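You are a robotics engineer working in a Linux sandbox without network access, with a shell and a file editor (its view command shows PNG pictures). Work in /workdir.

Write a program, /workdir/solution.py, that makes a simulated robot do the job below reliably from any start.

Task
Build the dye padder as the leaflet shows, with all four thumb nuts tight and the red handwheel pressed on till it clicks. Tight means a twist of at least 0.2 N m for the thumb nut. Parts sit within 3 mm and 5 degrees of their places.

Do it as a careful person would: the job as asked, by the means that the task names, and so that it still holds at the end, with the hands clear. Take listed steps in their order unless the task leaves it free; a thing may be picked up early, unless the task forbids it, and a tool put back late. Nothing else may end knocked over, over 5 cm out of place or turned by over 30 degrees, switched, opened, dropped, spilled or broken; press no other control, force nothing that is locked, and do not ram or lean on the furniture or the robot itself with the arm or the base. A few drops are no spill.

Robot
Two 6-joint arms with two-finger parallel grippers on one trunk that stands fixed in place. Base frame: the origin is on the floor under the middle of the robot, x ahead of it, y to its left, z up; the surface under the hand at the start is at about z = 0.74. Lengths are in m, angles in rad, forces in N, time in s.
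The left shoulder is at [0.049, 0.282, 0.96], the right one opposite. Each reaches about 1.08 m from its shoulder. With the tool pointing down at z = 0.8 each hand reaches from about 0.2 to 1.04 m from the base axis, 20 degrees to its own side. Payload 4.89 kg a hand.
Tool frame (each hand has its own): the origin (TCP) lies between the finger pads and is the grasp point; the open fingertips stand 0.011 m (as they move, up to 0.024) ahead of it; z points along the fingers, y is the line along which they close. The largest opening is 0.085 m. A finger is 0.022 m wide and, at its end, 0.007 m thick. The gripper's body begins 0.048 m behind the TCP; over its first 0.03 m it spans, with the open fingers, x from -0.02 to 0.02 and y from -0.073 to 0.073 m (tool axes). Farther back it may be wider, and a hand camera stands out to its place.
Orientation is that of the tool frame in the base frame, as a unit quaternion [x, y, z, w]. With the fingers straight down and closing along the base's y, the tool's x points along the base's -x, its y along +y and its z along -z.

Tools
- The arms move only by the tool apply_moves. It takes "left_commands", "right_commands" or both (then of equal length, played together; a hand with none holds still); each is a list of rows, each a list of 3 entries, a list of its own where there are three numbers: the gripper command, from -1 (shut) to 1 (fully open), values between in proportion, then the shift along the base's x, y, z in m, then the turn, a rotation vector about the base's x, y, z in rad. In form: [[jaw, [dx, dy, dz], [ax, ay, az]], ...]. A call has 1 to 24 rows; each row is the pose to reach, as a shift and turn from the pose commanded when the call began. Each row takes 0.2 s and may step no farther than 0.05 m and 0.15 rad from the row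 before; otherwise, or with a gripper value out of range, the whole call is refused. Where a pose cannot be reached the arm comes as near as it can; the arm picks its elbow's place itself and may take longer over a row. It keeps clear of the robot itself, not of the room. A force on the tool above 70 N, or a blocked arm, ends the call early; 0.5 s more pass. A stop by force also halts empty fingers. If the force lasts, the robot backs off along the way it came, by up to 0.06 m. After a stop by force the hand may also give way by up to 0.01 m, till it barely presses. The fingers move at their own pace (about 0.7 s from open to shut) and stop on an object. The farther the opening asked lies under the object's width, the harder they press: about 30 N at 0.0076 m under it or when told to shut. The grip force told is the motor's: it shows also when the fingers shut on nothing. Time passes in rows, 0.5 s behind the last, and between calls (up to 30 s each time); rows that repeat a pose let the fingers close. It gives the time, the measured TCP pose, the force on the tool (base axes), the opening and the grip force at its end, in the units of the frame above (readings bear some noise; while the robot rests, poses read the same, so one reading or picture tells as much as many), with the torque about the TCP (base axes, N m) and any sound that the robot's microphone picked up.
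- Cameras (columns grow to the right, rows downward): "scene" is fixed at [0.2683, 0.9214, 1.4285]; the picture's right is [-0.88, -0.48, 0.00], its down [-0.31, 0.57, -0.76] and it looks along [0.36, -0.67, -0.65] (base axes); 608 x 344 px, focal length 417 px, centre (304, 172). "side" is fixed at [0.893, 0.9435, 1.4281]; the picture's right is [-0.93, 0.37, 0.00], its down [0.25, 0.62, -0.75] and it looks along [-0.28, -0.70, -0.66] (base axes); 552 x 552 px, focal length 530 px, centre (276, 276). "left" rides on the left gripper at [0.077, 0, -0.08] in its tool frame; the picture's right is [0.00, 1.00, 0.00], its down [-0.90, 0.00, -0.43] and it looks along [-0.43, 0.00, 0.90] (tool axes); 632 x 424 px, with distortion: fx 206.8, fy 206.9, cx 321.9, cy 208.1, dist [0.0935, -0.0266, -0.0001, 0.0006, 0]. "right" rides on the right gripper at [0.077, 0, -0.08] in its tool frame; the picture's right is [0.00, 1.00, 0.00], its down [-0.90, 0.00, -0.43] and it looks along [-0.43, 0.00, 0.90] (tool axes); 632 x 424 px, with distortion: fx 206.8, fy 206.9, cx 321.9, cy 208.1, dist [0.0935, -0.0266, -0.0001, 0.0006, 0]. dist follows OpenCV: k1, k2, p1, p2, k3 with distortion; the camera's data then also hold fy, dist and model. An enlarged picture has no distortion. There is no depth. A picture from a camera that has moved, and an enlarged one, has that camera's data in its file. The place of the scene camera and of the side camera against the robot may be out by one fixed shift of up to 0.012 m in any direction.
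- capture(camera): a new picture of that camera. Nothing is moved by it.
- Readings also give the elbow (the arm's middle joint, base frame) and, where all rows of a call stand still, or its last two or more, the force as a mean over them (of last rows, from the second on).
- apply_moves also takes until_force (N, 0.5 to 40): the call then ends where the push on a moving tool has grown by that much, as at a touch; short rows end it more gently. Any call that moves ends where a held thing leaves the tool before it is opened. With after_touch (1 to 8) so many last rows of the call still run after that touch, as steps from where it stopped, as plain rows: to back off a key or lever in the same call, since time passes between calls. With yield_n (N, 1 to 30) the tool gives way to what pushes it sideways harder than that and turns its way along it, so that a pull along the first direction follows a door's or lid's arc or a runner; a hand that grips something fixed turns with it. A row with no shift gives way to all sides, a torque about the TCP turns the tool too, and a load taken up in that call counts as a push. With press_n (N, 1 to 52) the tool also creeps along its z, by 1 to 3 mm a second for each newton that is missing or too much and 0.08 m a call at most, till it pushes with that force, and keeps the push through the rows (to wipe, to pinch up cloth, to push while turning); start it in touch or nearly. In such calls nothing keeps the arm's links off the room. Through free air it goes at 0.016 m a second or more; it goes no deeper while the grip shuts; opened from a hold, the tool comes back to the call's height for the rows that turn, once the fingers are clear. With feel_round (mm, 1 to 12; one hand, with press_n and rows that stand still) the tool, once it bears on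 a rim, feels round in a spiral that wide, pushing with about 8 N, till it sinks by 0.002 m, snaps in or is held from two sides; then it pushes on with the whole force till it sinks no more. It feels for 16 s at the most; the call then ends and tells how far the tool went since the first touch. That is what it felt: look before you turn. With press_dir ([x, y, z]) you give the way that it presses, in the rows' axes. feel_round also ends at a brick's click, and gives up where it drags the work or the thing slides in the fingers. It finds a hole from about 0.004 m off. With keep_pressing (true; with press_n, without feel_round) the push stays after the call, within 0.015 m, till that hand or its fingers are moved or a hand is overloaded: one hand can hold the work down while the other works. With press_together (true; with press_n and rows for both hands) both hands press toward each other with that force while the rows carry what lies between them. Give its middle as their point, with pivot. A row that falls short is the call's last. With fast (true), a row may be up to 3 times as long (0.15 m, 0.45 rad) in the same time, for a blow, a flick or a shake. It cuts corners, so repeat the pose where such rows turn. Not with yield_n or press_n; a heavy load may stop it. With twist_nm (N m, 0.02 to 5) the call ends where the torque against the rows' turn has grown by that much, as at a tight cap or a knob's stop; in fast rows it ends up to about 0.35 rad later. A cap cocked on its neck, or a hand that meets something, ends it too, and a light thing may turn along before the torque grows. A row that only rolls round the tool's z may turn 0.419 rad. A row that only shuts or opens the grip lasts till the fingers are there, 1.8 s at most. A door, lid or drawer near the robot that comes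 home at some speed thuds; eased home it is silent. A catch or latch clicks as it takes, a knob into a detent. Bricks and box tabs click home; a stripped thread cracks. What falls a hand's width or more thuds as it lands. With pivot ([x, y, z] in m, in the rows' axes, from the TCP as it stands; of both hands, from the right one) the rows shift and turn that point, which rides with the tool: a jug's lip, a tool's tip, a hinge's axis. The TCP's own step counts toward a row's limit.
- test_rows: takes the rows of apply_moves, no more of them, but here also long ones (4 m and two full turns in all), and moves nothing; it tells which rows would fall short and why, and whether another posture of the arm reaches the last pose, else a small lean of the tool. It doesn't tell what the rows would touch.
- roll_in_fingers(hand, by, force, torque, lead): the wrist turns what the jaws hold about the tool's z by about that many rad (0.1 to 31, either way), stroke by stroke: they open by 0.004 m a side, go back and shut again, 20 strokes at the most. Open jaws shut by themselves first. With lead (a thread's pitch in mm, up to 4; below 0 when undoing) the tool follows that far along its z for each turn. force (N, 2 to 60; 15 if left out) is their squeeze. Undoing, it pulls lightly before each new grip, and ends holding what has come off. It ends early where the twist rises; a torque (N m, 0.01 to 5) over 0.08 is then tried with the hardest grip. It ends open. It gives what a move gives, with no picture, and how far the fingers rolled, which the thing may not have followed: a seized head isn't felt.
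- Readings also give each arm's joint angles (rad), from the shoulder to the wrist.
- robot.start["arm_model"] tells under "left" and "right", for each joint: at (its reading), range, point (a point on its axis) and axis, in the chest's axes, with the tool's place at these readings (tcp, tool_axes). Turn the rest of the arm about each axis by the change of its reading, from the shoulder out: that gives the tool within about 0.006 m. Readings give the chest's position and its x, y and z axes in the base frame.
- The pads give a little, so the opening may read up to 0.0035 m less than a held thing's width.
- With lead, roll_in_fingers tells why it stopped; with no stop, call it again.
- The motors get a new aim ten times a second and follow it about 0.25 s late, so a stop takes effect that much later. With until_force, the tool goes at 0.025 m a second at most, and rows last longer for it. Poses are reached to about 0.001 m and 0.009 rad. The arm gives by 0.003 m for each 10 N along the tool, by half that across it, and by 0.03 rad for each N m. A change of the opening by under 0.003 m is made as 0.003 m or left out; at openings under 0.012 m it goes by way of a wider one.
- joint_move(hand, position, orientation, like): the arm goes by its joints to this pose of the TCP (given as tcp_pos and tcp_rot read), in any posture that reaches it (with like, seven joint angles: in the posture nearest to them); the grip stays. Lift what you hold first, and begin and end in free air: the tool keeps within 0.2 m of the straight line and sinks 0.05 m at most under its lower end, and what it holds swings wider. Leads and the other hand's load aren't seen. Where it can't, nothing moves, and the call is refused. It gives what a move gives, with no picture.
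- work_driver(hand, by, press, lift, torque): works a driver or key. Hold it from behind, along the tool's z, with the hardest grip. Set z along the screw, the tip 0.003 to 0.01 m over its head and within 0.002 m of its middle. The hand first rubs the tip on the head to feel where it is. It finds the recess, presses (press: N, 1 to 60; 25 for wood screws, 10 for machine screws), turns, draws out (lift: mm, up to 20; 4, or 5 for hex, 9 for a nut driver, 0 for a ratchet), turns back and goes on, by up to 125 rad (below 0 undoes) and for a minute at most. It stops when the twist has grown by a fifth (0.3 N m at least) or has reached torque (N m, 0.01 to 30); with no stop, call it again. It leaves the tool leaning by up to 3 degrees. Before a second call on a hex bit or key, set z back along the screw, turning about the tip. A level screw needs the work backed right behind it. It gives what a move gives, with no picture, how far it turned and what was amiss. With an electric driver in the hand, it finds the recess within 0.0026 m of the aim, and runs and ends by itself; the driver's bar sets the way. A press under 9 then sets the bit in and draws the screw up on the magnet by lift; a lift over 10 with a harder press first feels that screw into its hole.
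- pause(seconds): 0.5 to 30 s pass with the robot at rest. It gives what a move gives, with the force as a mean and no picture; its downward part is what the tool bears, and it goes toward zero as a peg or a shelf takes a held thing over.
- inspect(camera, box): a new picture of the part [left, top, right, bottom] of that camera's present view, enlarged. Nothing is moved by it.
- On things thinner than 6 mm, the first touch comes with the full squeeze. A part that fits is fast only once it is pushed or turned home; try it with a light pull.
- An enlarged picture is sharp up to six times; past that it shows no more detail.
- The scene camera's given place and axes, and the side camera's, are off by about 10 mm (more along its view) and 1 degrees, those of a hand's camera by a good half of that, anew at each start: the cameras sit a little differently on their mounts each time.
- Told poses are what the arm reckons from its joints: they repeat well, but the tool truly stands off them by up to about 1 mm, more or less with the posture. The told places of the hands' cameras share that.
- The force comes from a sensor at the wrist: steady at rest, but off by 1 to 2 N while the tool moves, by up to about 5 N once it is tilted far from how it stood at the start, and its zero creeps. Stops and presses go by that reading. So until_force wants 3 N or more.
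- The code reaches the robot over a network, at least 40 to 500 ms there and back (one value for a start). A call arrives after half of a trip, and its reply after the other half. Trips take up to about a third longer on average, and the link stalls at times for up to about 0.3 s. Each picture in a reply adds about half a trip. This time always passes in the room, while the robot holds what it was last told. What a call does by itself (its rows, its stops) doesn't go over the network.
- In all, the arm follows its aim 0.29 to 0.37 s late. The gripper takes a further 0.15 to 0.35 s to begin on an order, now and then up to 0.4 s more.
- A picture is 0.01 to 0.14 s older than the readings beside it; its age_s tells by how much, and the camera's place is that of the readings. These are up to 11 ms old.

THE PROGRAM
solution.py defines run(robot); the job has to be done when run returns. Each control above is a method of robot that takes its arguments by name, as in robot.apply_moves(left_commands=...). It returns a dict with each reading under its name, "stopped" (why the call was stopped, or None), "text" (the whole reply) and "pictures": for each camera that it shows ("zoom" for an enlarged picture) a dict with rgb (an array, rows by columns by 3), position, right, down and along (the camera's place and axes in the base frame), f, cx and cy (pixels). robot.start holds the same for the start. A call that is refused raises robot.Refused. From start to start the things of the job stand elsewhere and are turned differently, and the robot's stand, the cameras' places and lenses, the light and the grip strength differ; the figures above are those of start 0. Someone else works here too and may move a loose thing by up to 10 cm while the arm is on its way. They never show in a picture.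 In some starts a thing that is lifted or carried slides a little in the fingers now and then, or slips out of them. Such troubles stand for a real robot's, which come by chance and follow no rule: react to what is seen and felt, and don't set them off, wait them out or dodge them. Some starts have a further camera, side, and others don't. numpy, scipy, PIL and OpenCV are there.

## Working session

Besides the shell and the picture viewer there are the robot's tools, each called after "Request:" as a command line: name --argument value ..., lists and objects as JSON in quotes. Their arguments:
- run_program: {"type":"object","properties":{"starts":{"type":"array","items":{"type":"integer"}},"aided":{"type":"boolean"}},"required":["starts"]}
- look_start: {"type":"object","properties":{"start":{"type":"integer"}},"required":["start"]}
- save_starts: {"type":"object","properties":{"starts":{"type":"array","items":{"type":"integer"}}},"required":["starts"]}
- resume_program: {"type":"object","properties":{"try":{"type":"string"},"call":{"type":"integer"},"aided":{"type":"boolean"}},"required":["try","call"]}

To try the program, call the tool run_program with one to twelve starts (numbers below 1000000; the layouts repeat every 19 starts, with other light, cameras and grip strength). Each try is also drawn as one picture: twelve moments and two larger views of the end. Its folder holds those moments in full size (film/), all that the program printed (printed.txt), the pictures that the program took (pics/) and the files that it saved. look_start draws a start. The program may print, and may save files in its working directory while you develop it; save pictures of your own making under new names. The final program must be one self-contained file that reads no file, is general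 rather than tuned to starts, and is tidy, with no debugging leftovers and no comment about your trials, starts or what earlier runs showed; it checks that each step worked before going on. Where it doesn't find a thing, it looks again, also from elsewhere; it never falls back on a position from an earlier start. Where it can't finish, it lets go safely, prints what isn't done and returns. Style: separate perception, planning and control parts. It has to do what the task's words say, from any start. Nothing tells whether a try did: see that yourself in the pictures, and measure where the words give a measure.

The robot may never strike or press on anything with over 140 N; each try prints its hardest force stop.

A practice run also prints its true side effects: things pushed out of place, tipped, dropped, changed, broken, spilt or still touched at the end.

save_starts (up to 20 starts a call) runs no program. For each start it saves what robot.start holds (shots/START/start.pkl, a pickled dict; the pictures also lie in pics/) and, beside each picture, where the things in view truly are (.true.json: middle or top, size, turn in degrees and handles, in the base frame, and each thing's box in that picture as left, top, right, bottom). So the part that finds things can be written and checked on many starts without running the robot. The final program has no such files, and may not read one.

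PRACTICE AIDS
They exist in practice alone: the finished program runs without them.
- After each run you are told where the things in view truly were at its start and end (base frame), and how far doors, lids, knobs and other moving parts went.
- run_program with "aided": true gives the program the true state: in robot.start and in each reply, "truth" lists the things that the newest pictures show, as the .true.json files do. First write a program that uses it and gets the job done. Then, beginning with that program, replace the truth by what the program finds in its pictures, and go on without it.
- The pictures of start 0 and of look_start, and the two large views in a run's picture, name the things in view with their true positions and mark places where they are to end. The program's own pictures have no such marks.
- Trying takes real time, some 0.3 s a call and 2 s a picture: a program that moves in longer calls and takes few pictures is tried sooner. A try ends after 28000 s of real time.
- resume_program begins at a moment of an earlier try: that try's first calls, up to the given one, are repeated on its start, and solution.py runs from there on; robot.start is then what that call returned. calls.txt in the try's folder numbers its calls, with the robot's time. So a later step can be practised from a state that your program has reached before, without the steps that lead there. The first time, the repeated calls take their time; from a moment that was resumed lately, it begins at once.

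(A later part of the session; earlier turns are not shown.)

```bash
cd /workdir && cat src/00_head.py src/10_geometry.py src/15_shapes.py src/18_things.py src/20_robot.py src/25_parts.py
```

```text
"""Builds the dye padder of the leaflet with a two-armed robot.

Parts of this file: geometry, models of the things, perception, planning, control, the job.
Lengths are in m, angles in rad, forces in N. A pose is a 4 x 4 matrix in the robot's base frame.
"""
import contextlib
import functools
import itertools
from typing import NamedTuple

import cv2
import numpy as np
from scipy import fft, ndimage
from scipy.optimize import least_squares
from scipy.spatial.transform import Rotation

MM = 0.001
TABLE_Z = 0.74
EX, EY, EZ = np.eye(3)


class Trouble(Exception):
    """A step did not work out."""


class OutOfReach(Trouble):
    """The arm does not get to a pose."""


def first(results):
    return next(filter(None, results), None)


# ---------------------------------------------------------------------------------------------
# Geometry
# ---------------------------------------------------------------------------------------------

DOWN = np.diag([-1.0, 1.0, -1.0])


def unit(v):
    v = np.asarray(v, float)
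    return v / np.maximum(np.linalg.norm(v, axis=-1, keepdims=True), 1e-12)


def dot(a, b):
    return np.sum(a * b, axis=-1)


def wrap(angle):
    return (angle + np.pi) % (2 * np.pi) - np.pi


def rot(vector):
    return cv2.Rodrigues(np.asarray(vector, float))[0]


def rotvec(matrix):
    return Rotation.from_matrix(matrix[:3, :3]).as_rotvec()


def pose(position=(0, 0, 0), axes=None):
    T = np.eye(4)
    T[:3, 3] = position
    if axes is not None:
        T[:3, :3] = axes
    return T


def inverse(T):
    return pose(-T[:3, :3].T @ T[:3, 3], T[:3, :3].T)


def apply(T, points):
    return np.asarray(points, float) @ T[:3, :3].T + T[:3, 3]


def shifted(T, shift):
    return pose(T[:3, 3] + shift, T[:3, :3])


def nudged(T, step):
    """T shifted by step[:3] and turned about its own origin by step[3:], both in the base's axes."""
    return pose(T[:3, 3] + step[:3], rot(step[3:]) @ T[:3, :3])


def difference(A, B):
    """The step that nudges A to B."""
    return np.r_[B[:3, 3] - A[:3, 3], rotvec(B[:3, :3] @ A[:3, :3].T)]


def nearest(poses, T):
    """The index of the pose that is nearest to T."""
    return int(np.argmin([np.linalg.norm(difference(T, other) * [3, 3, 3, 1, 1, 1]) for other in poses]))


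def angle_between(a, b):
    return np.arctan2(np.linalg.norm(np.cross(a, b)), np.dot(a, b))


def turn_onto(a, b):
    """The rotation vector of the shortest turn from direction a to direction b."""
    axis = np.cross(a, b)
    if np.linalg.norm(axis) < 1e-9 and np.dot(a, b) < 0:
        axis = np.cross(a, EX if abs(a[0]) < 0.9 else EY)
    return unit(axis) * angle_between(a, b)


def heading(v):
    return np.arctan2(v[1], v[0])


def level(angle):
    return np.array([np.cos(angle), np.sin(angle), 0.0])


def tool_pose(position, yaw=0.0, lean=(0, 0, 0)):
    """The tool pointing down, turned by yaw and then leant by a rotation vector."""
    return pose(position, rot(lean) @ rot(yaw * EZ) @ DOWN)


def lean_and_yaw(T):
    lean = turn_onto(-EZ, T[:3, 2])
    return lean, heading(rot(-lean) @ -T[:3, 0])




def box(x, y, z):
    """A box between the given bounds, in mm."""
    bounds = np.sort([x, y, z], axis=1) * MM
    return np.r_[bounds.mean(1), np.ptp(bounds, axis=1) / 2, 0]


def rod(radius, z, x=0, y=0):
    """A cylinder along z between the given heights, in mm."""
    return np.r_[np.array([x, y, np.mean(z), radius, radius, np.ptp(z) / 2]) * MM, 1]


class Solids:
    """A union of boxes and cylinders that lie along the axes of one frame."""

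    def __init__(self, solids):
        solids = np.reshape(solids, (-1, 7))
        self.centres, self.halves, self.round = solids[:, :3], solids[:, 3:6], solids[:, 6] > 0

    def distance(self, points):
        nearest = np.full(points.shape[:-1], np.inf)
        for centre, half, is_round in zip(self.centres, self.halves, self.round):
            x, y, z = (np.abs(points[..., k] - centre[k]) for k in range(3))
            out = [np.hypot(x, y) - half[0], z - half[2]] if is_round else [x - half[0], y - half[1], z - half[2]]
            inside = np.minimum(np.max(out, axis=0), 0)
            nearest = np.minimum(nearest, np.sqrt(sum(np.maximum(d, 0) ** 2 for d in out)) + inside)
        return nearest

    def hides(self, points, eye, grow):
        """Which points cannot be seen from eye when all solids are grown by that much."""
        start, way, half = points[:, None] - self.centres, (eye - points)[:, None] + 1e-9, self.halves + grow
        first, second = (-half - start) / way, (half - start) / way
        enter, leave = np.minimum(first, second).max(-1), np.maximum(first, second).min(-1)
        a, b = (way[..., :2] ** 2).sum(-1), (start * way)[..., :2].sum(-1)
        root = np.sqrt(np.maximum(b * b - a * ((start[..., :2] ** 2).sum(-1) - half[:, 0] ** 2), 0))
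        enter = np.where(self.round, np.maximum(enter, (-b - root) / a), enter)
        leave = np.where(self.round, np.minimum(leave, (-b + root) / a), leave)
        return np.any((leave > enter) & (leave > 0) & (enter < 1), axis=1)

    def edges(self, spacing):
        """Points on all edges, each with the normals of the two faces that meet there."""
        rows = []
        for centre, half, is_round in zip(self.centres, self.halves, self.round):
            if is_round:
                for angle in np.linspace(0, 2 * np.pi, max(12, int(2 * np.pi * half[0] / spacing)), endpoint=False):
                    rows += [(centre + half * (level(angle) + end), level(angle), end) for end in (EZ, -EZ)]
                continue
            for (along, a, b), i, j in itertools.product(((EX, EY, EZ), (EY, EZ, EX), (EZ, EX, EY)), (-1, 1), (-1, 1)):
                rows += [(centre + half * (t * along + i * a + j * b), i * a, j * b)
                         for t in spread(2 * half @ along, spacing)]
        return np.reshape(rows, (-1, 3, 3))


def spread(length, spacing):
    """Evenly spread places between -1 and 1, about spacing apart on that length."""
    count = max(1, round(length / spacing))
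    return (2 * np.arange(count) + 1) / count - 1


class Shape(Solids):
    """Solids with holes, and the lines by which they show in a picture. Bare solids lack the thing's colour."""

    def __init__(self, solids, holes=(), spacing=3, chamfer=0.0, bare=()):
        super().__init__([*solids, *bare])
        self.holes, self.bare, self.chamfer = Solids(holes), Solids(bare), chamfer * MM
        low, high = (self.centres - self.halves).min(0), (self.centres + self.halves).max(0)
        self.middle, self.half = (low + high) / 2, (high - low) / 2
        self.corners = np.array(list(itertools.product(*zip(low, high))))
        self.radius = np.linalg.norm(self.corners, axis=1).max()
        edges = np.concatenate([self.edges(spacing * MM), self.holes.edges(spacing * MM) * [[1], [-1], [1]]])
        filled = sum(self.contains(edges[:, 0] + 0.2 * MM * (i * edges[:, 1] + j * edges[:, 2])).astype(int)
                     for i in (-1, 1) for j in (-1, 1))
        self.hull = edges[filled == 1, 0]
        self.lines, self.convex = edges[filled % 2 == 1], filled[filled % 2 == 1] == 1
        self.cores = np.reshape([(*(centre + t * half[2] * EZ), half[0])
                                 for centre, half in zip(self.centres[self.round], self.halves[self.round])
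                                 for t in spread(2 * half[2], spacing * MM)], (-1, 4))

    def contains(self, points):
        return (self.distance(points) < 0) & (self.holes.distance(points) > 0)

    def is_coloured(self, points):
        return self.bare.distance(points) > MM

    def outline(self, eye):
        """The edge points seen from eye, the ways across the edges, and which of them part the thing from behind."""
        points, first, second = self.lines.transpose(1, 0, 2)
        sight = unit(eye - points)
        along = np.cross(first, second)
        across = unit(np.cross(along, sight))
        across *= np.where(dot(across, first + second) < 0, -1, 1)[:, None]
        facing = np.stack([dot(first, sight), dot(second, sight)])
        border = self.convex & (facing.min(0) < 0)
        bulge = border * np.abs(dot(across, first - second))
        points = points + (self.convex * self.chamfer / 2)[:, None] * (bulge[:, None] * across - first - second)
        usable = (facing.max(0) > 0.1) & (np.abs(dot(along, sight)) < 0.95)
        rows = [(points[usable], across[usable], border[usable])]

        towards = (eye - self.cores[:, :3]) * [1, 1, 0]
        share = np.minimum(self.cores[:, 3] / (np.linalg.norm(towards, axis=1) + 1e-9), 1)[:, None]
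        usable = np.abs(unit(eye - self.cores[:, :3])[:, 2]) < 0.97
        for side in (-1, 1):
            across = share * unit(towards) + side * np.sqrt(1 - share ** 2) * np.cross(EZ, unit(towards))
            rows.append(((self.cores[:, :3] + self.cores[:, 3:] * across)[usable], across[usable], usable[usable]))
        points, across, border = (np.concatenate(column) for column in zip(*rows))
        seen = ~self.hides(points, eye, -0.2 * MM - self.chamfer)
        return points[seen], across[seen], border[seen]


FREE = np.array([0.05, 0.05, 0.05, 1, 1, 1])
FLAT = np.array([0.05, 0.05, 0.0003, 0.001, 0.001, 1])
IN_HAND = np.array([0.01, 0.001, 0.01, 0.03, 0.5, 0.03])
HELD_FAST = np.array([0.0002, 0.0005, 0.0002, 0.01, 0.01, 0.01])
HELD_LIGHTLY = np.array([0.0006, 0.0005, 0.0006, 0.01, 0.05, 0.01])
PINNED = np.array([0.05, 0.05, 1e-5, 1e-4, 1e-4, 1])


class Kind:
    """One sort of thing.

    rests are the ways it can lie, alike the axes of half turns that leave it the same, and pinches its pairs of
    faces for the fingers, each as a box between them and the axis across it. A round thing's axis is its z.
    """

    def __init__(self, name, shape, rests=(), colour=None, alike=(), is_round=False, pinches=(), leeway=FREE):
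        self.name, self.shape, self.rests, self.colour, self.is_round = name, shape, rests, colour, is_round
        self.pinches, self.leeway = pinches, leeway
        self.alike = [np.eye(4)] + [pose(axes=rot(np.pi * axis)) for axis in alike]


class Thing:
    """A thing at a pose.

    A fit adds how well it matched the pictures, in all and across its weakest way, and which part of it was seen.
    """

    def __init__(self, kind, place):
        self.kind, self.pose, self.score, self.weakest, self.seen = kind, place, 0.0, 0.0, 0.0

    @property
    def position(self):
        return self.pose[:3, 3]

    def middle(self):
        return apply(self.pose, self.kind.shape.middle)

    def hull(self):
        return apply(self.pose, self.kind.shape.hull)

    def is_near(self, point, distance):
        return np.linalg.norm(point - self.position) < distance + self.kind.shape.radius

    def distance(self, points):
        return self.kind.shape.distance(apply(inverse(self.pose), points))

    def gap(self, other, enough):
        """The distance between two things, up to enough; below zero where they overlap."""
        if other.is_near(self.position, self.kind.shape.radius + enough):
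            for a, b in ((self, other), (other, self)):
                points = apply(inverse(a.pose) @ b.pose, b.kind.shape.hull)
                near = points[np.all(np.abs(points - a.kind.shape.middle) < a.kind.shape.half + enough, axis=1)]
                if len(near):
                    enough = min(enough, a.kind.shape.distance(near).min())
        return enough

    def misfit(self, place):
        """How far and by what angle the thing is off a pose, counting poses that look the same as one."""
        angles = [angle_between(T[:3, 2], place[:3, 2]) if self.kind.is_round
                  else np.linalg.norm(difference(T, place)[3:]) for T in self.pose @ self.kind.alike]
        return np.linalg.norm(self.position - place[:3, 3]), min(angles)


# ---------------------------------------------------------------------------------------------
# Models: the robot
# ---------------------------------------------------------------------------------------------

SIDES = {"left": 1, "right": -1}
FULL_OPENING = 0.0853
CAMERA_MOUNT = pose([0.077, 0, -0.08], np.array([[0, 1, 0], [-0.9026, 0, -0.4305], [-0.4305, 0, 0.9026]]).T)
SIGHT = unit(0.02 * EZ - CAMERA_MOUNT[:3, 3])


def tip_ahead(opening):
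    """How far the fingertips stand ahead of the TCP."""
    return np.sqrt(0.0575 ** 2 - (0.037 - (FULL_OPENING - opening) / 2) ** 2) - 0.033


def finger_solids(opening):
    """The boxes that make up both fingers and their links, in the tool's frame."""
    half, tip = opening / 2 / MM, tip_ahead(opening) / MM
    solids = [((-11, 11), (half, half + 7), (tip - 38, tip)), ((-11, 11), (half + 6, half + 13), (tip - 42, tip - 7)),
              ((-15, 15), (half + 1, half + 14), (tip - 52, tip - 38))]
    for width, start, end in ((19.5, (half + 7.5, tip - 45), (13, -77)), (13, (half + 12, tip - 47), (half + 25, tip - 51)),
                              (13, (half + 25, tip - 51), (55 + half / 5, -64 - half / 2))):
        solids += [((-width, width), (y - 6, y + 6), (z - 6, z + 6)) for y, z in np.linspace(start, end, 4)]
    return [box(x, np.multiply(side, y), z) for x, y, z in solids for side in (-1, 1)]


@functools.cache
def gripper_kind(millimetres, whole):
    body = [box((-20, 20), (-24, 24), (-84, -48)), box((-20, 20), (-50, 50), (-102, -70)), rod(40, (-200, -100)),
            box((-55, 0), (-18, 18), (-121, -84)), box((20, 70), (-14, 14), (-126, -98)),
            box((62, 101), (-14, 14), (-117, -83))]
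    return Kind("gripper", Shape(finger_solids(millimetres * MM) + (body if whole else []), spacing=6))


def gripper(tool, opening, whole=True):
    """The gripper with its camera, or its fingers alone, as a thing."""
    return Thing(gripper_kind(round(opening / MM), whole), tool)


def arm_root(side):
    return np.array([0.06, 0.42 * side, 0.96])


class Arm:
    """How an arm stands, elbow up, with its tool at a pose. spare is how far it is from the limits of its reach."""

    def __init__(self, side, tool):
        root, wrist = arm_root(side), tool[:3, 3] - 0.242 * tool[:3, 2]
        radius = np.linalg.norm((wrist - root)[:2])
        self.heading = heading(wrist - root) + side * np.arcsin(min(1.0, 0.134 / radius))
        left = level(self.heading + np.pi / 2)
        outward = np.cross(tool[:3, 2], left)
        knuckle = wrist - 0.1 * unit(outward)
        self.span = np.hypot((knuckle - root) @ level(self.heading), knuckle[2] - root[2])
        self.roll = np.arctan2(np.cross(outward, tool[:3, 0]) @ tool[:3, 2], -outward @ tool[:3, 0])
        self.joints = np.array([wrist, knuckle, knuckle + 0.13 * side * left])
        ahead = min(x - max(0.6 * (-side * y - 0.05), least * (side * y < 0))
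                    for (x, y, _), least in ((wrist, 0.06), (tool[:3, 3], 0)))
        self.spare = min(self.span - 0.22, 0.81 - self.span, (2.9 - abs(self.roll)) / 5,
                         (np.linalg.norm(outward) - 0.4) / 5, radius - 0.22, ahead - 0.2)


# ---------------------------------------------------------------------------------------------
# Models: the padder's parts
# ---------------------------------------------------------------------------------------------

UPRIGHT, ON_SIDE, ON_END, UPSIDE_DOWN = np.eye(3), rot(np.pi / 2 * EY), rot(np.pi / 2 * EX), rot(np.pi * EY)
POST_X, POST_GAP, ROLLER_Y, POST_TOP, PLATE = 85, 28, 17.5, 140, 12
POSTS = [(x, ROLLER_Y + y) for x in (-POST_X, POST_X) for y in (-POST_GAP, POST_GAP)]
TROUGH_Y, SEAT_Y = -6.5, -29.7
PITCH, TRAY_HEIGHT = 1.25 * MM, 8 * MM


def block_kind(name, colour, height, notch_below, notch_above):
    top, side = height / 2, (-9.9, 9.9)
    shape = Shape([box(side, (-39.85, -5.5), (-top, top)), box(side, (5.5, 39.85), (-top, top)),
                   box(side, (-6, 6), (5.1 * notch_below - top, top - 5.1 * notch_above))],
                  [rod(4.6, (-top, top), y=y) for y in (-POST_GAP, POST_GAP)], chamfer=0.5)
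    even = notch_below == notch_above
    return Kind(name, shape, [UPRIGHT, ON_SIDE, ON_END] + [UPSIDE_DOWN] * (not even), colour, [EZ] + [EX, EY] * even,
                pinches=[(box((-10, 10), (-40, 40), (-top, top)), axis) for axis in range(3)])


def round_kind(name, colour, shape, rests, even, radius, length, leeway=FREE):
    """A round thing that is gripped across a part of that radius and length."""
    pinch = box((-radius / 3, radius / 3), (-radius, radius), (-length / 2, length / 2))
    return Kind(name, shape, rests, colour, [EX] * even, True, [(pinch, 1)], leeway)


def roller_kind(colour, long_end):
    shape = Shape([rod(20, (-64, 64))], spacing=4, chamfer=0.3, bare=[rod(8, (-74, 74)), rod(5, (-97, long_end))])
    return round_kind(f"{colour} roller", colour, shape, [ON_SIDE], long_end == 97, 20, 128)


BASE = Kind("base", Shape(
    [box((-103, 103), (-77.5, 77.5), (0, PLATE))]
    + [box((-50, 50), y, (PLATE, PLATE + 3)) for y in ((53, 58), (-71, -66))]
    + [box((side * 75, side * 80), (-58, -35), (PLATE, PLATE + 3)) for side in (-1, 1)]
    + [rod(4, (PLATE, POST_TOP), x, y) for x, y in POSTS], spacing=6), [UPRIGHT], leeway=FLAT)
TRAY_PLATE = box((-135, 135), (-140, 140), (0, 8))
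TRAY = Kind("tray", Shape([TRAY_PLATE], spacing=12), [UPRIGHT], alike=[EZ], leeway=FLAT)
PEG_TRAY = Kind("peg tray", Shape(
    [TRAY_PLATE, rod(4, (8, 18), -90, -100)] + [rod(3, (8, 18), -90, y) for y in (-30, 20, 70, 120)]
    + [rod(3, (8, 16), -15, y) for y in (-105, -35, 35, 105)], spacing=12), leeway=FLAT)
SADDLE_TRAY = Kind("saddle tray", Shape(
    [TRAY_PLATE] + [box((x - 13, x + 13), (y - 4, y + 4), (8, 25)) for x in (-110, -42) for y in (-85, 85)]
    + [box((x - 4, x + 4), (y - 2.5, y + 2.5), (8, 15)) for x in (20, 110) for y in (-99, -81)], spacing=6), leeway=FLAT)
TROUGH = Kind("trough", Shape(
    [box((-66, 66), (-51, 51), (-12, -10)), box((-73, 73), (-58, 58), (-10.2, -7))]
    + [solid for side in (-1, 1) for solid in (
        box((-73, 73), (side * 55.2, side * 58), (-7, 12)), box((side * 70.2, side * 73), (-58, 58), (-7, 12)),
        box((side * 58, side * 70.2), (SEAT_Y - 10.5, SEAT_Y - 6.6), (-7, 9)),
        box((side * 58, side * 70.2), (SEAT_Y + 6.6, SEAT_Y + 10.5), (-7, 9)),
        box((side * 58, side * 70.2), (SEAT_Y - 6.6, SEAT_Y + 6.6), (-7, -2)))], spacing=6), [UPRIGHT], "yellow",
    pinches=[(box((-40, 40), (side * 55, side * 58), (-7, 12)), 1) for side in (-1, 1)])
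BAR = round_kind("dip bar", None, Shape([rod(6, (-67.7, 67.7))], spacing=4), [ON_SIDE], True, 6, 100, PINNED)
BOTTOM_BLOCK = block_kind("bottom block", "black", 36, False, True)
DOUBLE_BLOCK = block_kind("double block", "blue", 40, True, True)
CAP_BLOCK = block_kind("cap block", "green", 18, True, False)
BLACK_ROLLER = roller_kind("black", 118)
ORANGE_ROLLER = roller_kind("orange", 97)
BUFFER = round_kind("spring buffer", "yellow", Shape([rod(9, (-10, 10))], [rod(5.3, (-10, 10))], 2, 0.5),
                    [UPRIGHT, ON_SIDE], True, 9, 20)
NUT = round_kind("thumb nut", "yellow", Shape([rod(12.7, (-4.7, 5)), rod(8.3, (-9, -4.7))], [rod(5, (-9, 5))], 2, 0.5),
                 [UPRIGHT, ON_SIDE, UPSIDE_DOWN, rot(0.8 * EY)], False, 12.8, 10)
WHEEL = round_kind("handwheel", "red", Shape([rod(27.5, (-5.3, 6)), rod(11.5, (-20, -5.3))], [rod(5.2, (-20, -6))], 3, 1.0),
                   [UPRIGHT, ON_SIDE, UPSIDE_DOWN, rot(0.68 * EY)], False, 27.5, 12)


class Seat(NamedTuple):
    """A part's place in the finished padder, in the frame of its base."""
    kind: Kind
    pose: np.ndarray


def seats(kind, spots, height, axes=UPRIGHT):
    return [Seat(kind, pose(np.array([x, y, height]) * MM, axes)) for x, y in spots]


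BEARINGS = [(-POST_X, ROLLER_Y), (POST_X, ROLLER_Y)]
LEAFLET = (seats(TROUGH, [(0, TROUGH_Y)], 24) + seats(BAR, [(0, TROUGH_Y + SEAT_Y)], 28, ON_SIDE)
           + seats(BOTTOM_BLOCK, BEARINGS, 30) + seats(BLACK_ROLLER, [(0, ROLLER_Y)], 48, ON_SIDE)
           + seats(DOUBLE_BLOCK, BEARINGS, 68) + seats(ORANGE_ROLLER, [(0, ROLLER_Y)], 88, ON_SIDE)
           + seats(CAP_BLOCK, BEARINGS, 97) + seats(BUFFER, POSTS, 116) + seats(NUT, POSTS, 135)
           + seats(WHEEL, [(125, ROLLER_Y)], 48, ON_SIDE))
PARTS = list(dict.fromkeys(seat.kind for seat in LEAFLET))
```

```bash
cd /workdir && cat src/39_scene.py src/40_paths.py src/42_grasps.py
```

```text
def refind(scene, part, pictures):
    """A part near where it was last seen, also if it lies in another way there; None if it is gone."""
    kind, screens = part.kind, scene.things(part)
    fits = [fit(way, pictures, screens, leeway=kind.leeway) for way in both_ways(part)]
    best = max(fits + hunt(kind, spots_round(part, 0.02), pictures, screens), key=score_of)
    best = fit(best, pictures, screens, (2, 1), kind.leeway)
    floor = TABLE_Z + TRAY_HEIGHT * any(tray.distance(best.middle() * [1, 1, 0] + TABLE_Z * EZ) < MM for tray in scene.trays)
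    best.pose = shifted(best.pose, np.clip(floor - best.hull()[:, 2].min(), 0, 5 * MM) * EZ)
    return best if best.score > GOOD_SCORE and best.seen > 0.35 else None


def refit_base(scene, pictures, screens, reaches=(6, 3, 1.5, 1)):
    """The base near where it was last seen, or None if the pictures do not show it there."""
    found = fit(scene.base, pictures, scene.things(scene.base) + screens, reaches, FLAT)
    return found if found.score > 0.62 and found.seen > 0.15 else None


def find_seated(scene, seat, way, pictures, tilt=0.0):
    """The part that is in a seat or along way from it, straight or cocked by about tilt; or None.

    Also brings the base's pose up to date.
    """
    scene.base.pose = (refit_base(scene, pictures, [scene.seated(seat)]) or scene.base).pose
    shifts = np.linspace(0 * way, way, int(np.linalg.norm(way) / 0.007) + 1)
    steps = [np.r_[shift, 0, 0, 0] for shift in shifts]
    if tilt:
        lever = -scene.seated(seat).hull()[:, 2].min() + scene.seated(seat).position[2]
        steps += [np.r_[shift + tilt * lever * level(angle), tilt * level(angle + np.pi / 2)]
                  for shift in shifts[-3:] for angle in np.arange(6) * np.pi / 3]
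    guesses = [guess for step in steps for guess in both_ways(Thing(seat.kind, nudged(scene.seated(seat).pose, step)))]
    part = max((fit(guess, pictures, scene.things(), (6, 3, 1.5, 1)) for guess in guesses), key=score_of)
    return part if part.score > SURE_SCORE and part.seen > 0.15 else None


def refit_held(part, picture, screens, shifts):
    """A part in the fingers; it is taken to have moved there no farther than the picture speaks for."""
    def fitted(shift, leeway):
        guess = Thing(part.kind, shifted(part.pose, shift))
        return fit(guess, [picture], screens, (4, 2, 1), leeway, picture.tool[:3, :3])

    fits = [fitted(0, HELD_FAST), fitted(0, HELD_LIGHTLY), max((fitted(shift, IN_HAND) for shift in shifts), key=score_of)]
    return next(found for found in fits if found.score > max(map(score_of, fits)) - 0.05)


def search_held(part, picture, screens):
    """A part that has slid or turned far in the fingers."""
    axes = picture.tool[:3, :3]
    moves = itertools.product((-0.008, 0, 0.008), (-0.008, 0, 0.008, 0.016), (-0.3, 0, 0.3))
    guesses = [Thing(part.kind, nudged(part.pose, np.r_[axes @ (x, 0, z), turn * axes[:, 1]])) for x, z, turn in moves]
    return max((fit(guess, [picture], screens, (6, 3, 1.5, 1), IN_HAND, axes) for guess in guesses), key=score_of)


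def tray_on(plate, pictures):
    """The tray whose pegs or saddles show on that plate."""
    return max((fit(way, best_views(pictures, plate.position, 8), (), (1.5,), FLAT / 30)
                for kind in (PEG_TRAY, SADDLE_TRAY) for way in both_ways(Thing(kind, plate.pose))),
               key=score_of)


def highest_around(heights, radius):
    size = 2 * round(radius / MAP_CELL) + 1
    return cv2.dilate(heights, cv2.getStructuringElement(cv2.MORPH_ELLIPSE, (size, size)))


class Scene:
    """What is known of the table and the things on it. ground holds the heights of all that has no model."""

    def __init__(self):
        self.table = np.ones(MAP_SHAPE, bool)
        self.ground = self.high_ground = np.full(MAP_SHAPE, TABLE_Z)
        self.base, self.trays, self.loose, self.filled = None, [], [], []

    def seated(self, seat):
        return Thing(seat.kind, self.base.pose @ seat.pose)

    def empty_seats(self):
        return LEAFLET[len(self.filled):]

    def padder(self):
        return [self.base] + [self.seated(seat) for seat in self.filled] if self.base else []

    def things(self, without=None):
        return [thing for thing in self.padder() + self.trays + self.loose if thing is not without]

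    def read(self, rows):
        """Finds everything anew in rows of pictures that were taken side by side."""
        pictures = [picture for row in rows for picture in row]
        heights = height_map([pair for row in rows for pair in zip(row, row[1:])])
        leaflet = find_leaflet(heights)
        self.table = table_top(heights)
        region = self.table & (leaflet == 0)
        bases = find_plates(BASE, PLATE * MM, pictures, region, [])
        if not bases:
            raise Trouble("the base is not to be seen")
        self.base = bases[0]
        plates = find_plates(TRAY, TRAY_HEIGHT, pictures, region, self.padder())[:2]
        self.trays = [tray_on(plate, pictures) for plate in plates]
        self.loose = find_parts({seat.kind for seat in self.empty_seats()}, pictures, region, self.padder() + plates)
        known = self.things() + [self.seated(seat) for seat in self.empty_seats()[:1]]
        rest = np.where(footprint(known, 12 * MM), 0, heights).astype(np.float32)
        rest = ndimage.grey_opening(np.where(rest > TABLE_Z + 7 * MM, rest, TABLE_Z), 3)
        self.ground = np.maximum(highest_around(rest, 3 * MM), highest_around(leaflet, 10 * MM))
        self.high_ground = highest_around(self.ground, 0.05)

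    def gaps(self, body, enough, without=None):
        """The distances, up to enough, from a moving body to the ground and to each thing."""
        points = body.hull()
        yield (points[:, 2] - self.ground[map_cells(points)]).min()
        for thing in self.things(without):
            yield body.gap(thing, enough)

    def suits(self, arm, spare=0.0):
        """Whether an arm reaches its pose with its wrist clear of everything, and with that much to spare."""
        room = 0.07 + spare / 3
        low = arm.joints[arm.joints[:, 2] < TABLE_Z + POST_TOP * MM + room]
        return (arm.spare > spare and np.all(arm.joints[:, 2] > self.high_ground[map_cells(arm.joints)] + room)
                and (not len(low) or all(thing.distance(low).min() > room for thing in self.things())))

    def room(self, things):
        """For each map cell: how far it is from those things, from what has no model and from the table's edge."""
        free = self.table & (self.ground < TABLE_Z + 4 * MM) & ~footprint(things)
        return cv2.distanceTransform(free.astype(np.uint8), cv2.DIST_L2, 5) * MAP_CELL


# ---------------------------------------------------------------------------------------------
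# Planning: paths and views
# ---------------------------------------------------------------------------------------------

TRAVEL_MARGIN = 0.018


def drawn_back(tool, distance):
    return shifted(tool, -distance * tool[:3, 2])


def between(side, start, goal, step, turn=0.135):
    """Tool poses on the straight way to the goal; the wrist rolls the way round that its range allows."""
    ends = []
    for tool in (start, goal):
        arm, (lean, yaw) = Arm(side, tool), lean_and_yaw(tool)
        ends.append(np.r_[tool[:3, 3], lean, arm.heading + arm.roll + wrap(yaw - arm.heading - arm.roll)])
    way = ends[1] - ends[0]
    count = int(max(np.linalg.norm(way[:3]) / step, (np.linalg.norm(way[3:6]) + abs(way[6])) / turn)) + 1
    return [tool_pose(row[:3], row[6], row[3:6]) for row in np.linspace(*ends, count + 1)[1:]]


def tool_gaps(scene, tool, opening, held, enough):
    """The distances from the gripper and from what it holds to everything else."""
    yield from scene.gaps(gripper(tool, opening), enough)
    if held:
        yield from scene.gaps(Thing(held.kind, tool @ held.pose), enough)


def plan_travel(scene, side, start, goal, opening, held):
    """Corners of a clear path: straight if that will do, else over the things and, if need be, nearer the robot."""
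    def gaps(tool):
        return tool_gaps(scene, tool, opening, held, TRAVEL_MARGIN)

    def is_clear(first, second, margin):
        return all(scene.suits(Arm(side, tool)) and all(gap >= margin for gap in gaps(tool))
                   for tool in between(side, first, second, 0.02))

    def over(end, height, margin):
        inward = unit((arm_root(side) - end[:3, 3]) * [1, 1, 0])
        for shift, lean in ((0, 0), (0.05, 0), (0.12, 0), (0, 0.3), (0.05, 0.3), (0.12, 0.3)):
            top = nudged(end, np.r_[max(height - end[2, 3], 0) * EZ + shift * inward, lean * np.cross(EZ, inward)])
            if is_clear(end, top, margin):
                return top
        return None

    if is_clear(start, goal, TRAVEL_MARGIN - 3 * MM):
        return [goal]
    margins = [min(gaps(end)) - 2 * MM for end in (start, goal)]
    for margin in (TRAVEL_MARGIN - 3 * MM, max(min(margins), 3 * MM)):
        for height in np.arange(max(start[2, 3], goal[2, 3]), 1.15, 0.03):
            corners = [over(end, height, min(least, margin)) for end, least in zip((start, goal), margins)]
            if all(corner is not None for corner in corners) and is_clear(*corners, margin):
                return corners + [goal]
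    raise OutOfReach("there is no clear way for the arm")


def plan_views(scene, side, points, held):
    """Up to three tool poses from which the hand's camera sees the points from near by and from different sides."""
    middle, best = (points.min(0) + points.max(0)) / 2, []
    distance = 0.15 + 0.8 * np.linalg.norm(points - middle, axis=1).max()
    for farther, turn, lean in itertools.product((0, 0.04, 0.1), (0, 0.5, -0.5, 1, -1), (0, 0.35)):
        yaw = Arm(side, tool_pose(middle)).heading + turn
        axes = tool_pose((0, 0, 0), yaw, -lean * level(yaw + np.pi / 2))[:3, :3]
        tools = [pose(middle - axes @ ((distance + farther) * unit(sight) + CAMERA_MOUNT[:3, 3]), axes)
                 for sight in ((-0.1, -0.45, 1), (-0.5, 0, 1), (-0.1, 0.45, 1))]
        tools = [tool for tool in tools if scene.suits(Arm(side, tool))
                 and min(tool_gaps(scene, tool, FULL_OPENING, held, TRAVEL_MARGIN)) >= TRAVEL_MARGIN]
        best = max(best, tools, key=len)
        if len(best) == 3:
            break
    return best


# ---------------------------------------------------------------------------------------------
# Planning: grasps
# ---------------------------------------------------------------------------------------------

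SLACK, TIGHT, STEEPEST_LEAN = 4 * MM, 1 * MM, np.radians(62)


class Grasp(NamedTuple):
    """The tool's pose in a part's frame, and the part's width there."""
    tool: np.ndarray
    width: float
    cost: float

    @property
    def opening(self):
        return min(max(self.width + 2 * SLACK, 0.014), FULL_OPENING)


class Transfer(NamedTuple):
    """How a hand takes a part and the pose in which it sets it down."""
    cost: float
    side: int
    grasp: Grasp
    pick: np.ndarray
    goal: np.ndarray


@functools.cache
def grasps_of(kind):
    """All grasps of a kind; those cost least whose pads bear widely, deeply and near the part's middle."""
    grasps = []
    for face, axis in kind.pinches:
        centre, half, closing = face[:3], face[3:6], np.eye(3)[axis]
        spots = half * list(itertools.product(*[[0] if k == axis else spread(2 * half[k], MM) for k in range(3)]))
        for angle in np.arange(24) * np.pi / 12:
            approach = rot(angle * closing) @ np.roll(closing, 1)
            across = np.cross(closing, approach)
            for offset in np.multiply((0, -1, 1), 0.012 if (spots @ across).max() > 0.025 else 0.008):
                under = spots[np.abs(spots @ across - offset) < 9 * MM]
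                depths = under @ approach - (under @ approach).min()
                for bite in np.array([6, 8, 10, 13, 17, 22, 28]) * MM:
                    bearing = under[depths < bite - 2 * MM]
                    cost = (2 * MM / np.sqrt(bearing.var(0).sum()) + 2 * MM / bite + 10 * abs(offset)
                            + 5 * np.linalg.norm(bearing.mean(0)))
                    tcp = centre + offset * across + ((under @ approach).min() + bite - tip_ahead(2 * half[axis])) * approach
                    grasps += [Grasp(pose(tcp, np.c_[way * across, way * closing, approach]), 2 * half[axis], cost)
                               for way in ((1,) if kind.is_round else (1, -1))]
                    if bite > depths.max() + 9 * MM:
                        break
    return grasps


def same_poses(kind, place):
    """The poses in which a part looks as it does in that one."""
    poses = place @ kind.alike
    if not kind.is_round:
        return poses
    return np.array([T @ pose(axes=rot((heading(T[2]) + step * np.pi / 12) * EZ)) for T in poses for step in range(24)])


def finger_gaps(scene, tool, grasp, way, without):
    """The room round the gripper when it opens at a tool pose, and when it moves what it holds along way from there."""
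    for back in (0, 0.012, 0.04):
        yield from scene.gaps(gripper(drawn_back(tool, back), grasp.opening), SLACK)
    for out in (0, 0.012, 0.03):
        yield from scene.gaps(gripper(shifted(tool, out * unit(way)), grasp.width), SLACK, without)


def hold_cost(scene, side, tool, grasp, way, without):
    """The cost of holding a part at a tool pose and of moving it along way from there; infinite if it can't be done."""
    arms = [Arm(side, end) for end in (tool, drawn_back(tool, 0.04), shifted(tool, way))]
    if not all(scene.suits(arm, 0.012) for arm in arms):
        return np.inf
    least = SLACK
    for gap in finger_gaps(scene, tool, grasp, way, without):
        if gap < TIGHT:
            return np.inf
        least = min(least, gap)
    return 100 * (SLACK - least) + 0.03 * abs(arms[0].roll) + 3 * max(arms[2].span - 0.72, 0)


def plan_transfer(scene, side, part, goals, way, steepest=STEEPEST_LEAN):
    """The cheapest way for one hand to bring a part to one of the goal poses, coming from along way; or None."""
    grasps = grasps_of(part.kind)
    approaches, sights = (np.array([grasp.tool[:3, :3] @ ahead for grasp in grasps]) for ahead in (EZ, SIGHT))
    ends = [(same_poses(part.kind, part.pose), 0.04 * EZ, part), (np.array(goals), way, None)]
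    leans = [np.arccos(np.clip(-approaches @ poses[:, 2, :3].T, -1, 1)) for poses, *_ in ends]
    poor_sight = 0.5 * unit(way)[2] * (1 - (sights @ ends[1][0][:, 2, :3].T) ** 2)
    leans = [np.where(leans[0] < STEEPEST_LEAN, 0.6 * leans[0], np.inf),
             np.where(leans[1] < steepest, leans[1] + poor_sight, np.inf)]
    bounds = leans[0].min(1) + leans[1].min(1) + [grasp.cost for grasp in grasps]
    best = Transfer(np.inf, side, None, None, None)
    for n in np.argsort(bounds):
        if bounds[n] >= best.cost:
            break
        total, chosen = bounds[n], []
        for (poses, leaving, without), lean in zip(ends, leans):
            extra, place = best.cost - total, None
            for k in np.argsort(lean[n], kind="stable"):
                if lean[n, k] == np.inf or lean[n, k] - lean[n].min() >= extra:
                    break
                cost = lean[n, k] - lean[n].min() + hold_cost(scene, side, poses[k] @ grasps[n].tool, grasps[n], leaving, without)
                if cost < extra:
                    extra, place = cost, poses[k]
            if place is None:
                break
            total, chosen = total + extra, chosen + [place]
        else:
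            best = Transfer(total, side, grasps[n], chosen[0] @ grasps[n].tool, chosen[1])
    return best if best.grasp else None


def entry(scene, seat):
    """The shift from a seat to where its part is clear of the posts, or of the shaft."""
    if seat.kind is WHEEL:
        return 0.024 * scene.base.pose[:3, 0]
    return (TABLE_Z + (POST_TOP + 6) * MM - scene.seated(seat).hull()[:, 2].min()) * EZ


def plan_mounting(scene, sides, part, seat):
    """A transfer of a part to its seat by the first hand that can do it, or None. A nut is held square, for turning."""
    goals, steepest = same_poses(part.kind, scene.seated(seat).pose), 0.05 if part.kind is NUT else STEEPEST_LEAN
    return first(plan_transfer(scene, side, part, goals, entry(scene, seat), steepest) for side in sides)


def can_insert(scene, held, width, seat, goal):
    """Whether a part can be brought to the goal in its seat as it now lies in the fingers."""
    grasp = Grasp(inverse(held.pose), width, 0)
    return min(finger_gaps(scene, goal @ grasp.tool, grasp, entry(scene, seat), None)) > -MM


def resting_places(scene, part, seat):
    """Poses for a part on a free spot that both hands reach, for each way it can lie; those most like its seat first."""
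    reach = np.max([np.linalg.norm(MAP_POINTS[..., :2] - arm_root(side)[:2], axis=-1) for side in (-1, 1)], axis=0)
    room = np.minimum(scene.room(scene.things(part)), scene.room(scene.padder()) - 0.02)
    worth = np.minimum(room, 0.1) - np.maximum(reach - 0.8, 0) - np.maximum(0.34 - MAP_POINTS[..., 0], 0) - 0.02 * reach
    spot, kind = MAP_POINTS[np.unravel_index(worth.argmax(), MAP_SHAPE)], part.kind
    ups = same_poses(kind, seat.pose)[:, 2, :3]
    for rest in sorted(kind.rests, key=lambda rest: -(ups @ rest[2]).max()):
        place = spot - (kind.shape.hull @ rest[2]).min() * EZ
        yaws = [0] if kind.is_round and abs(rest[2, 2]) > 0.99 else np.arange(12) * np.pi / 6
        yield [T for yaw in yaws for T in same_poses(kind, pose(place, rot(yaw * EZ) @ rest))[::2 if kind.is_round else 1]]


def plan_turning(scene, sides, part, seat):
    """A transfer to a free spot, where the part lies as nearly as can be as it will in its seat; or None."""
    return first(plan_transfer(scene, side, part, goals, 0.04 * EZ)
                 for goals in resting_places(scene, part, seat) for side in sides)


def plan_laying_down(scene, side, held, width, seat):
    """A pose on a free spot for a part that is in the hand already; or None."""
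    grasp = Grasp(inverse(held.pose), width, 0)
    for goals in resting_places(scene, held, seat):
        for goal in sorted(goals, key=lambda goal: (goal @ grasp.tool)[2, 2]):
            if hold_cost(scene, side, goal @ grasp.tool, grasp, 0.04 * EZ, None) < np.inf:
                return goal
    return None
```

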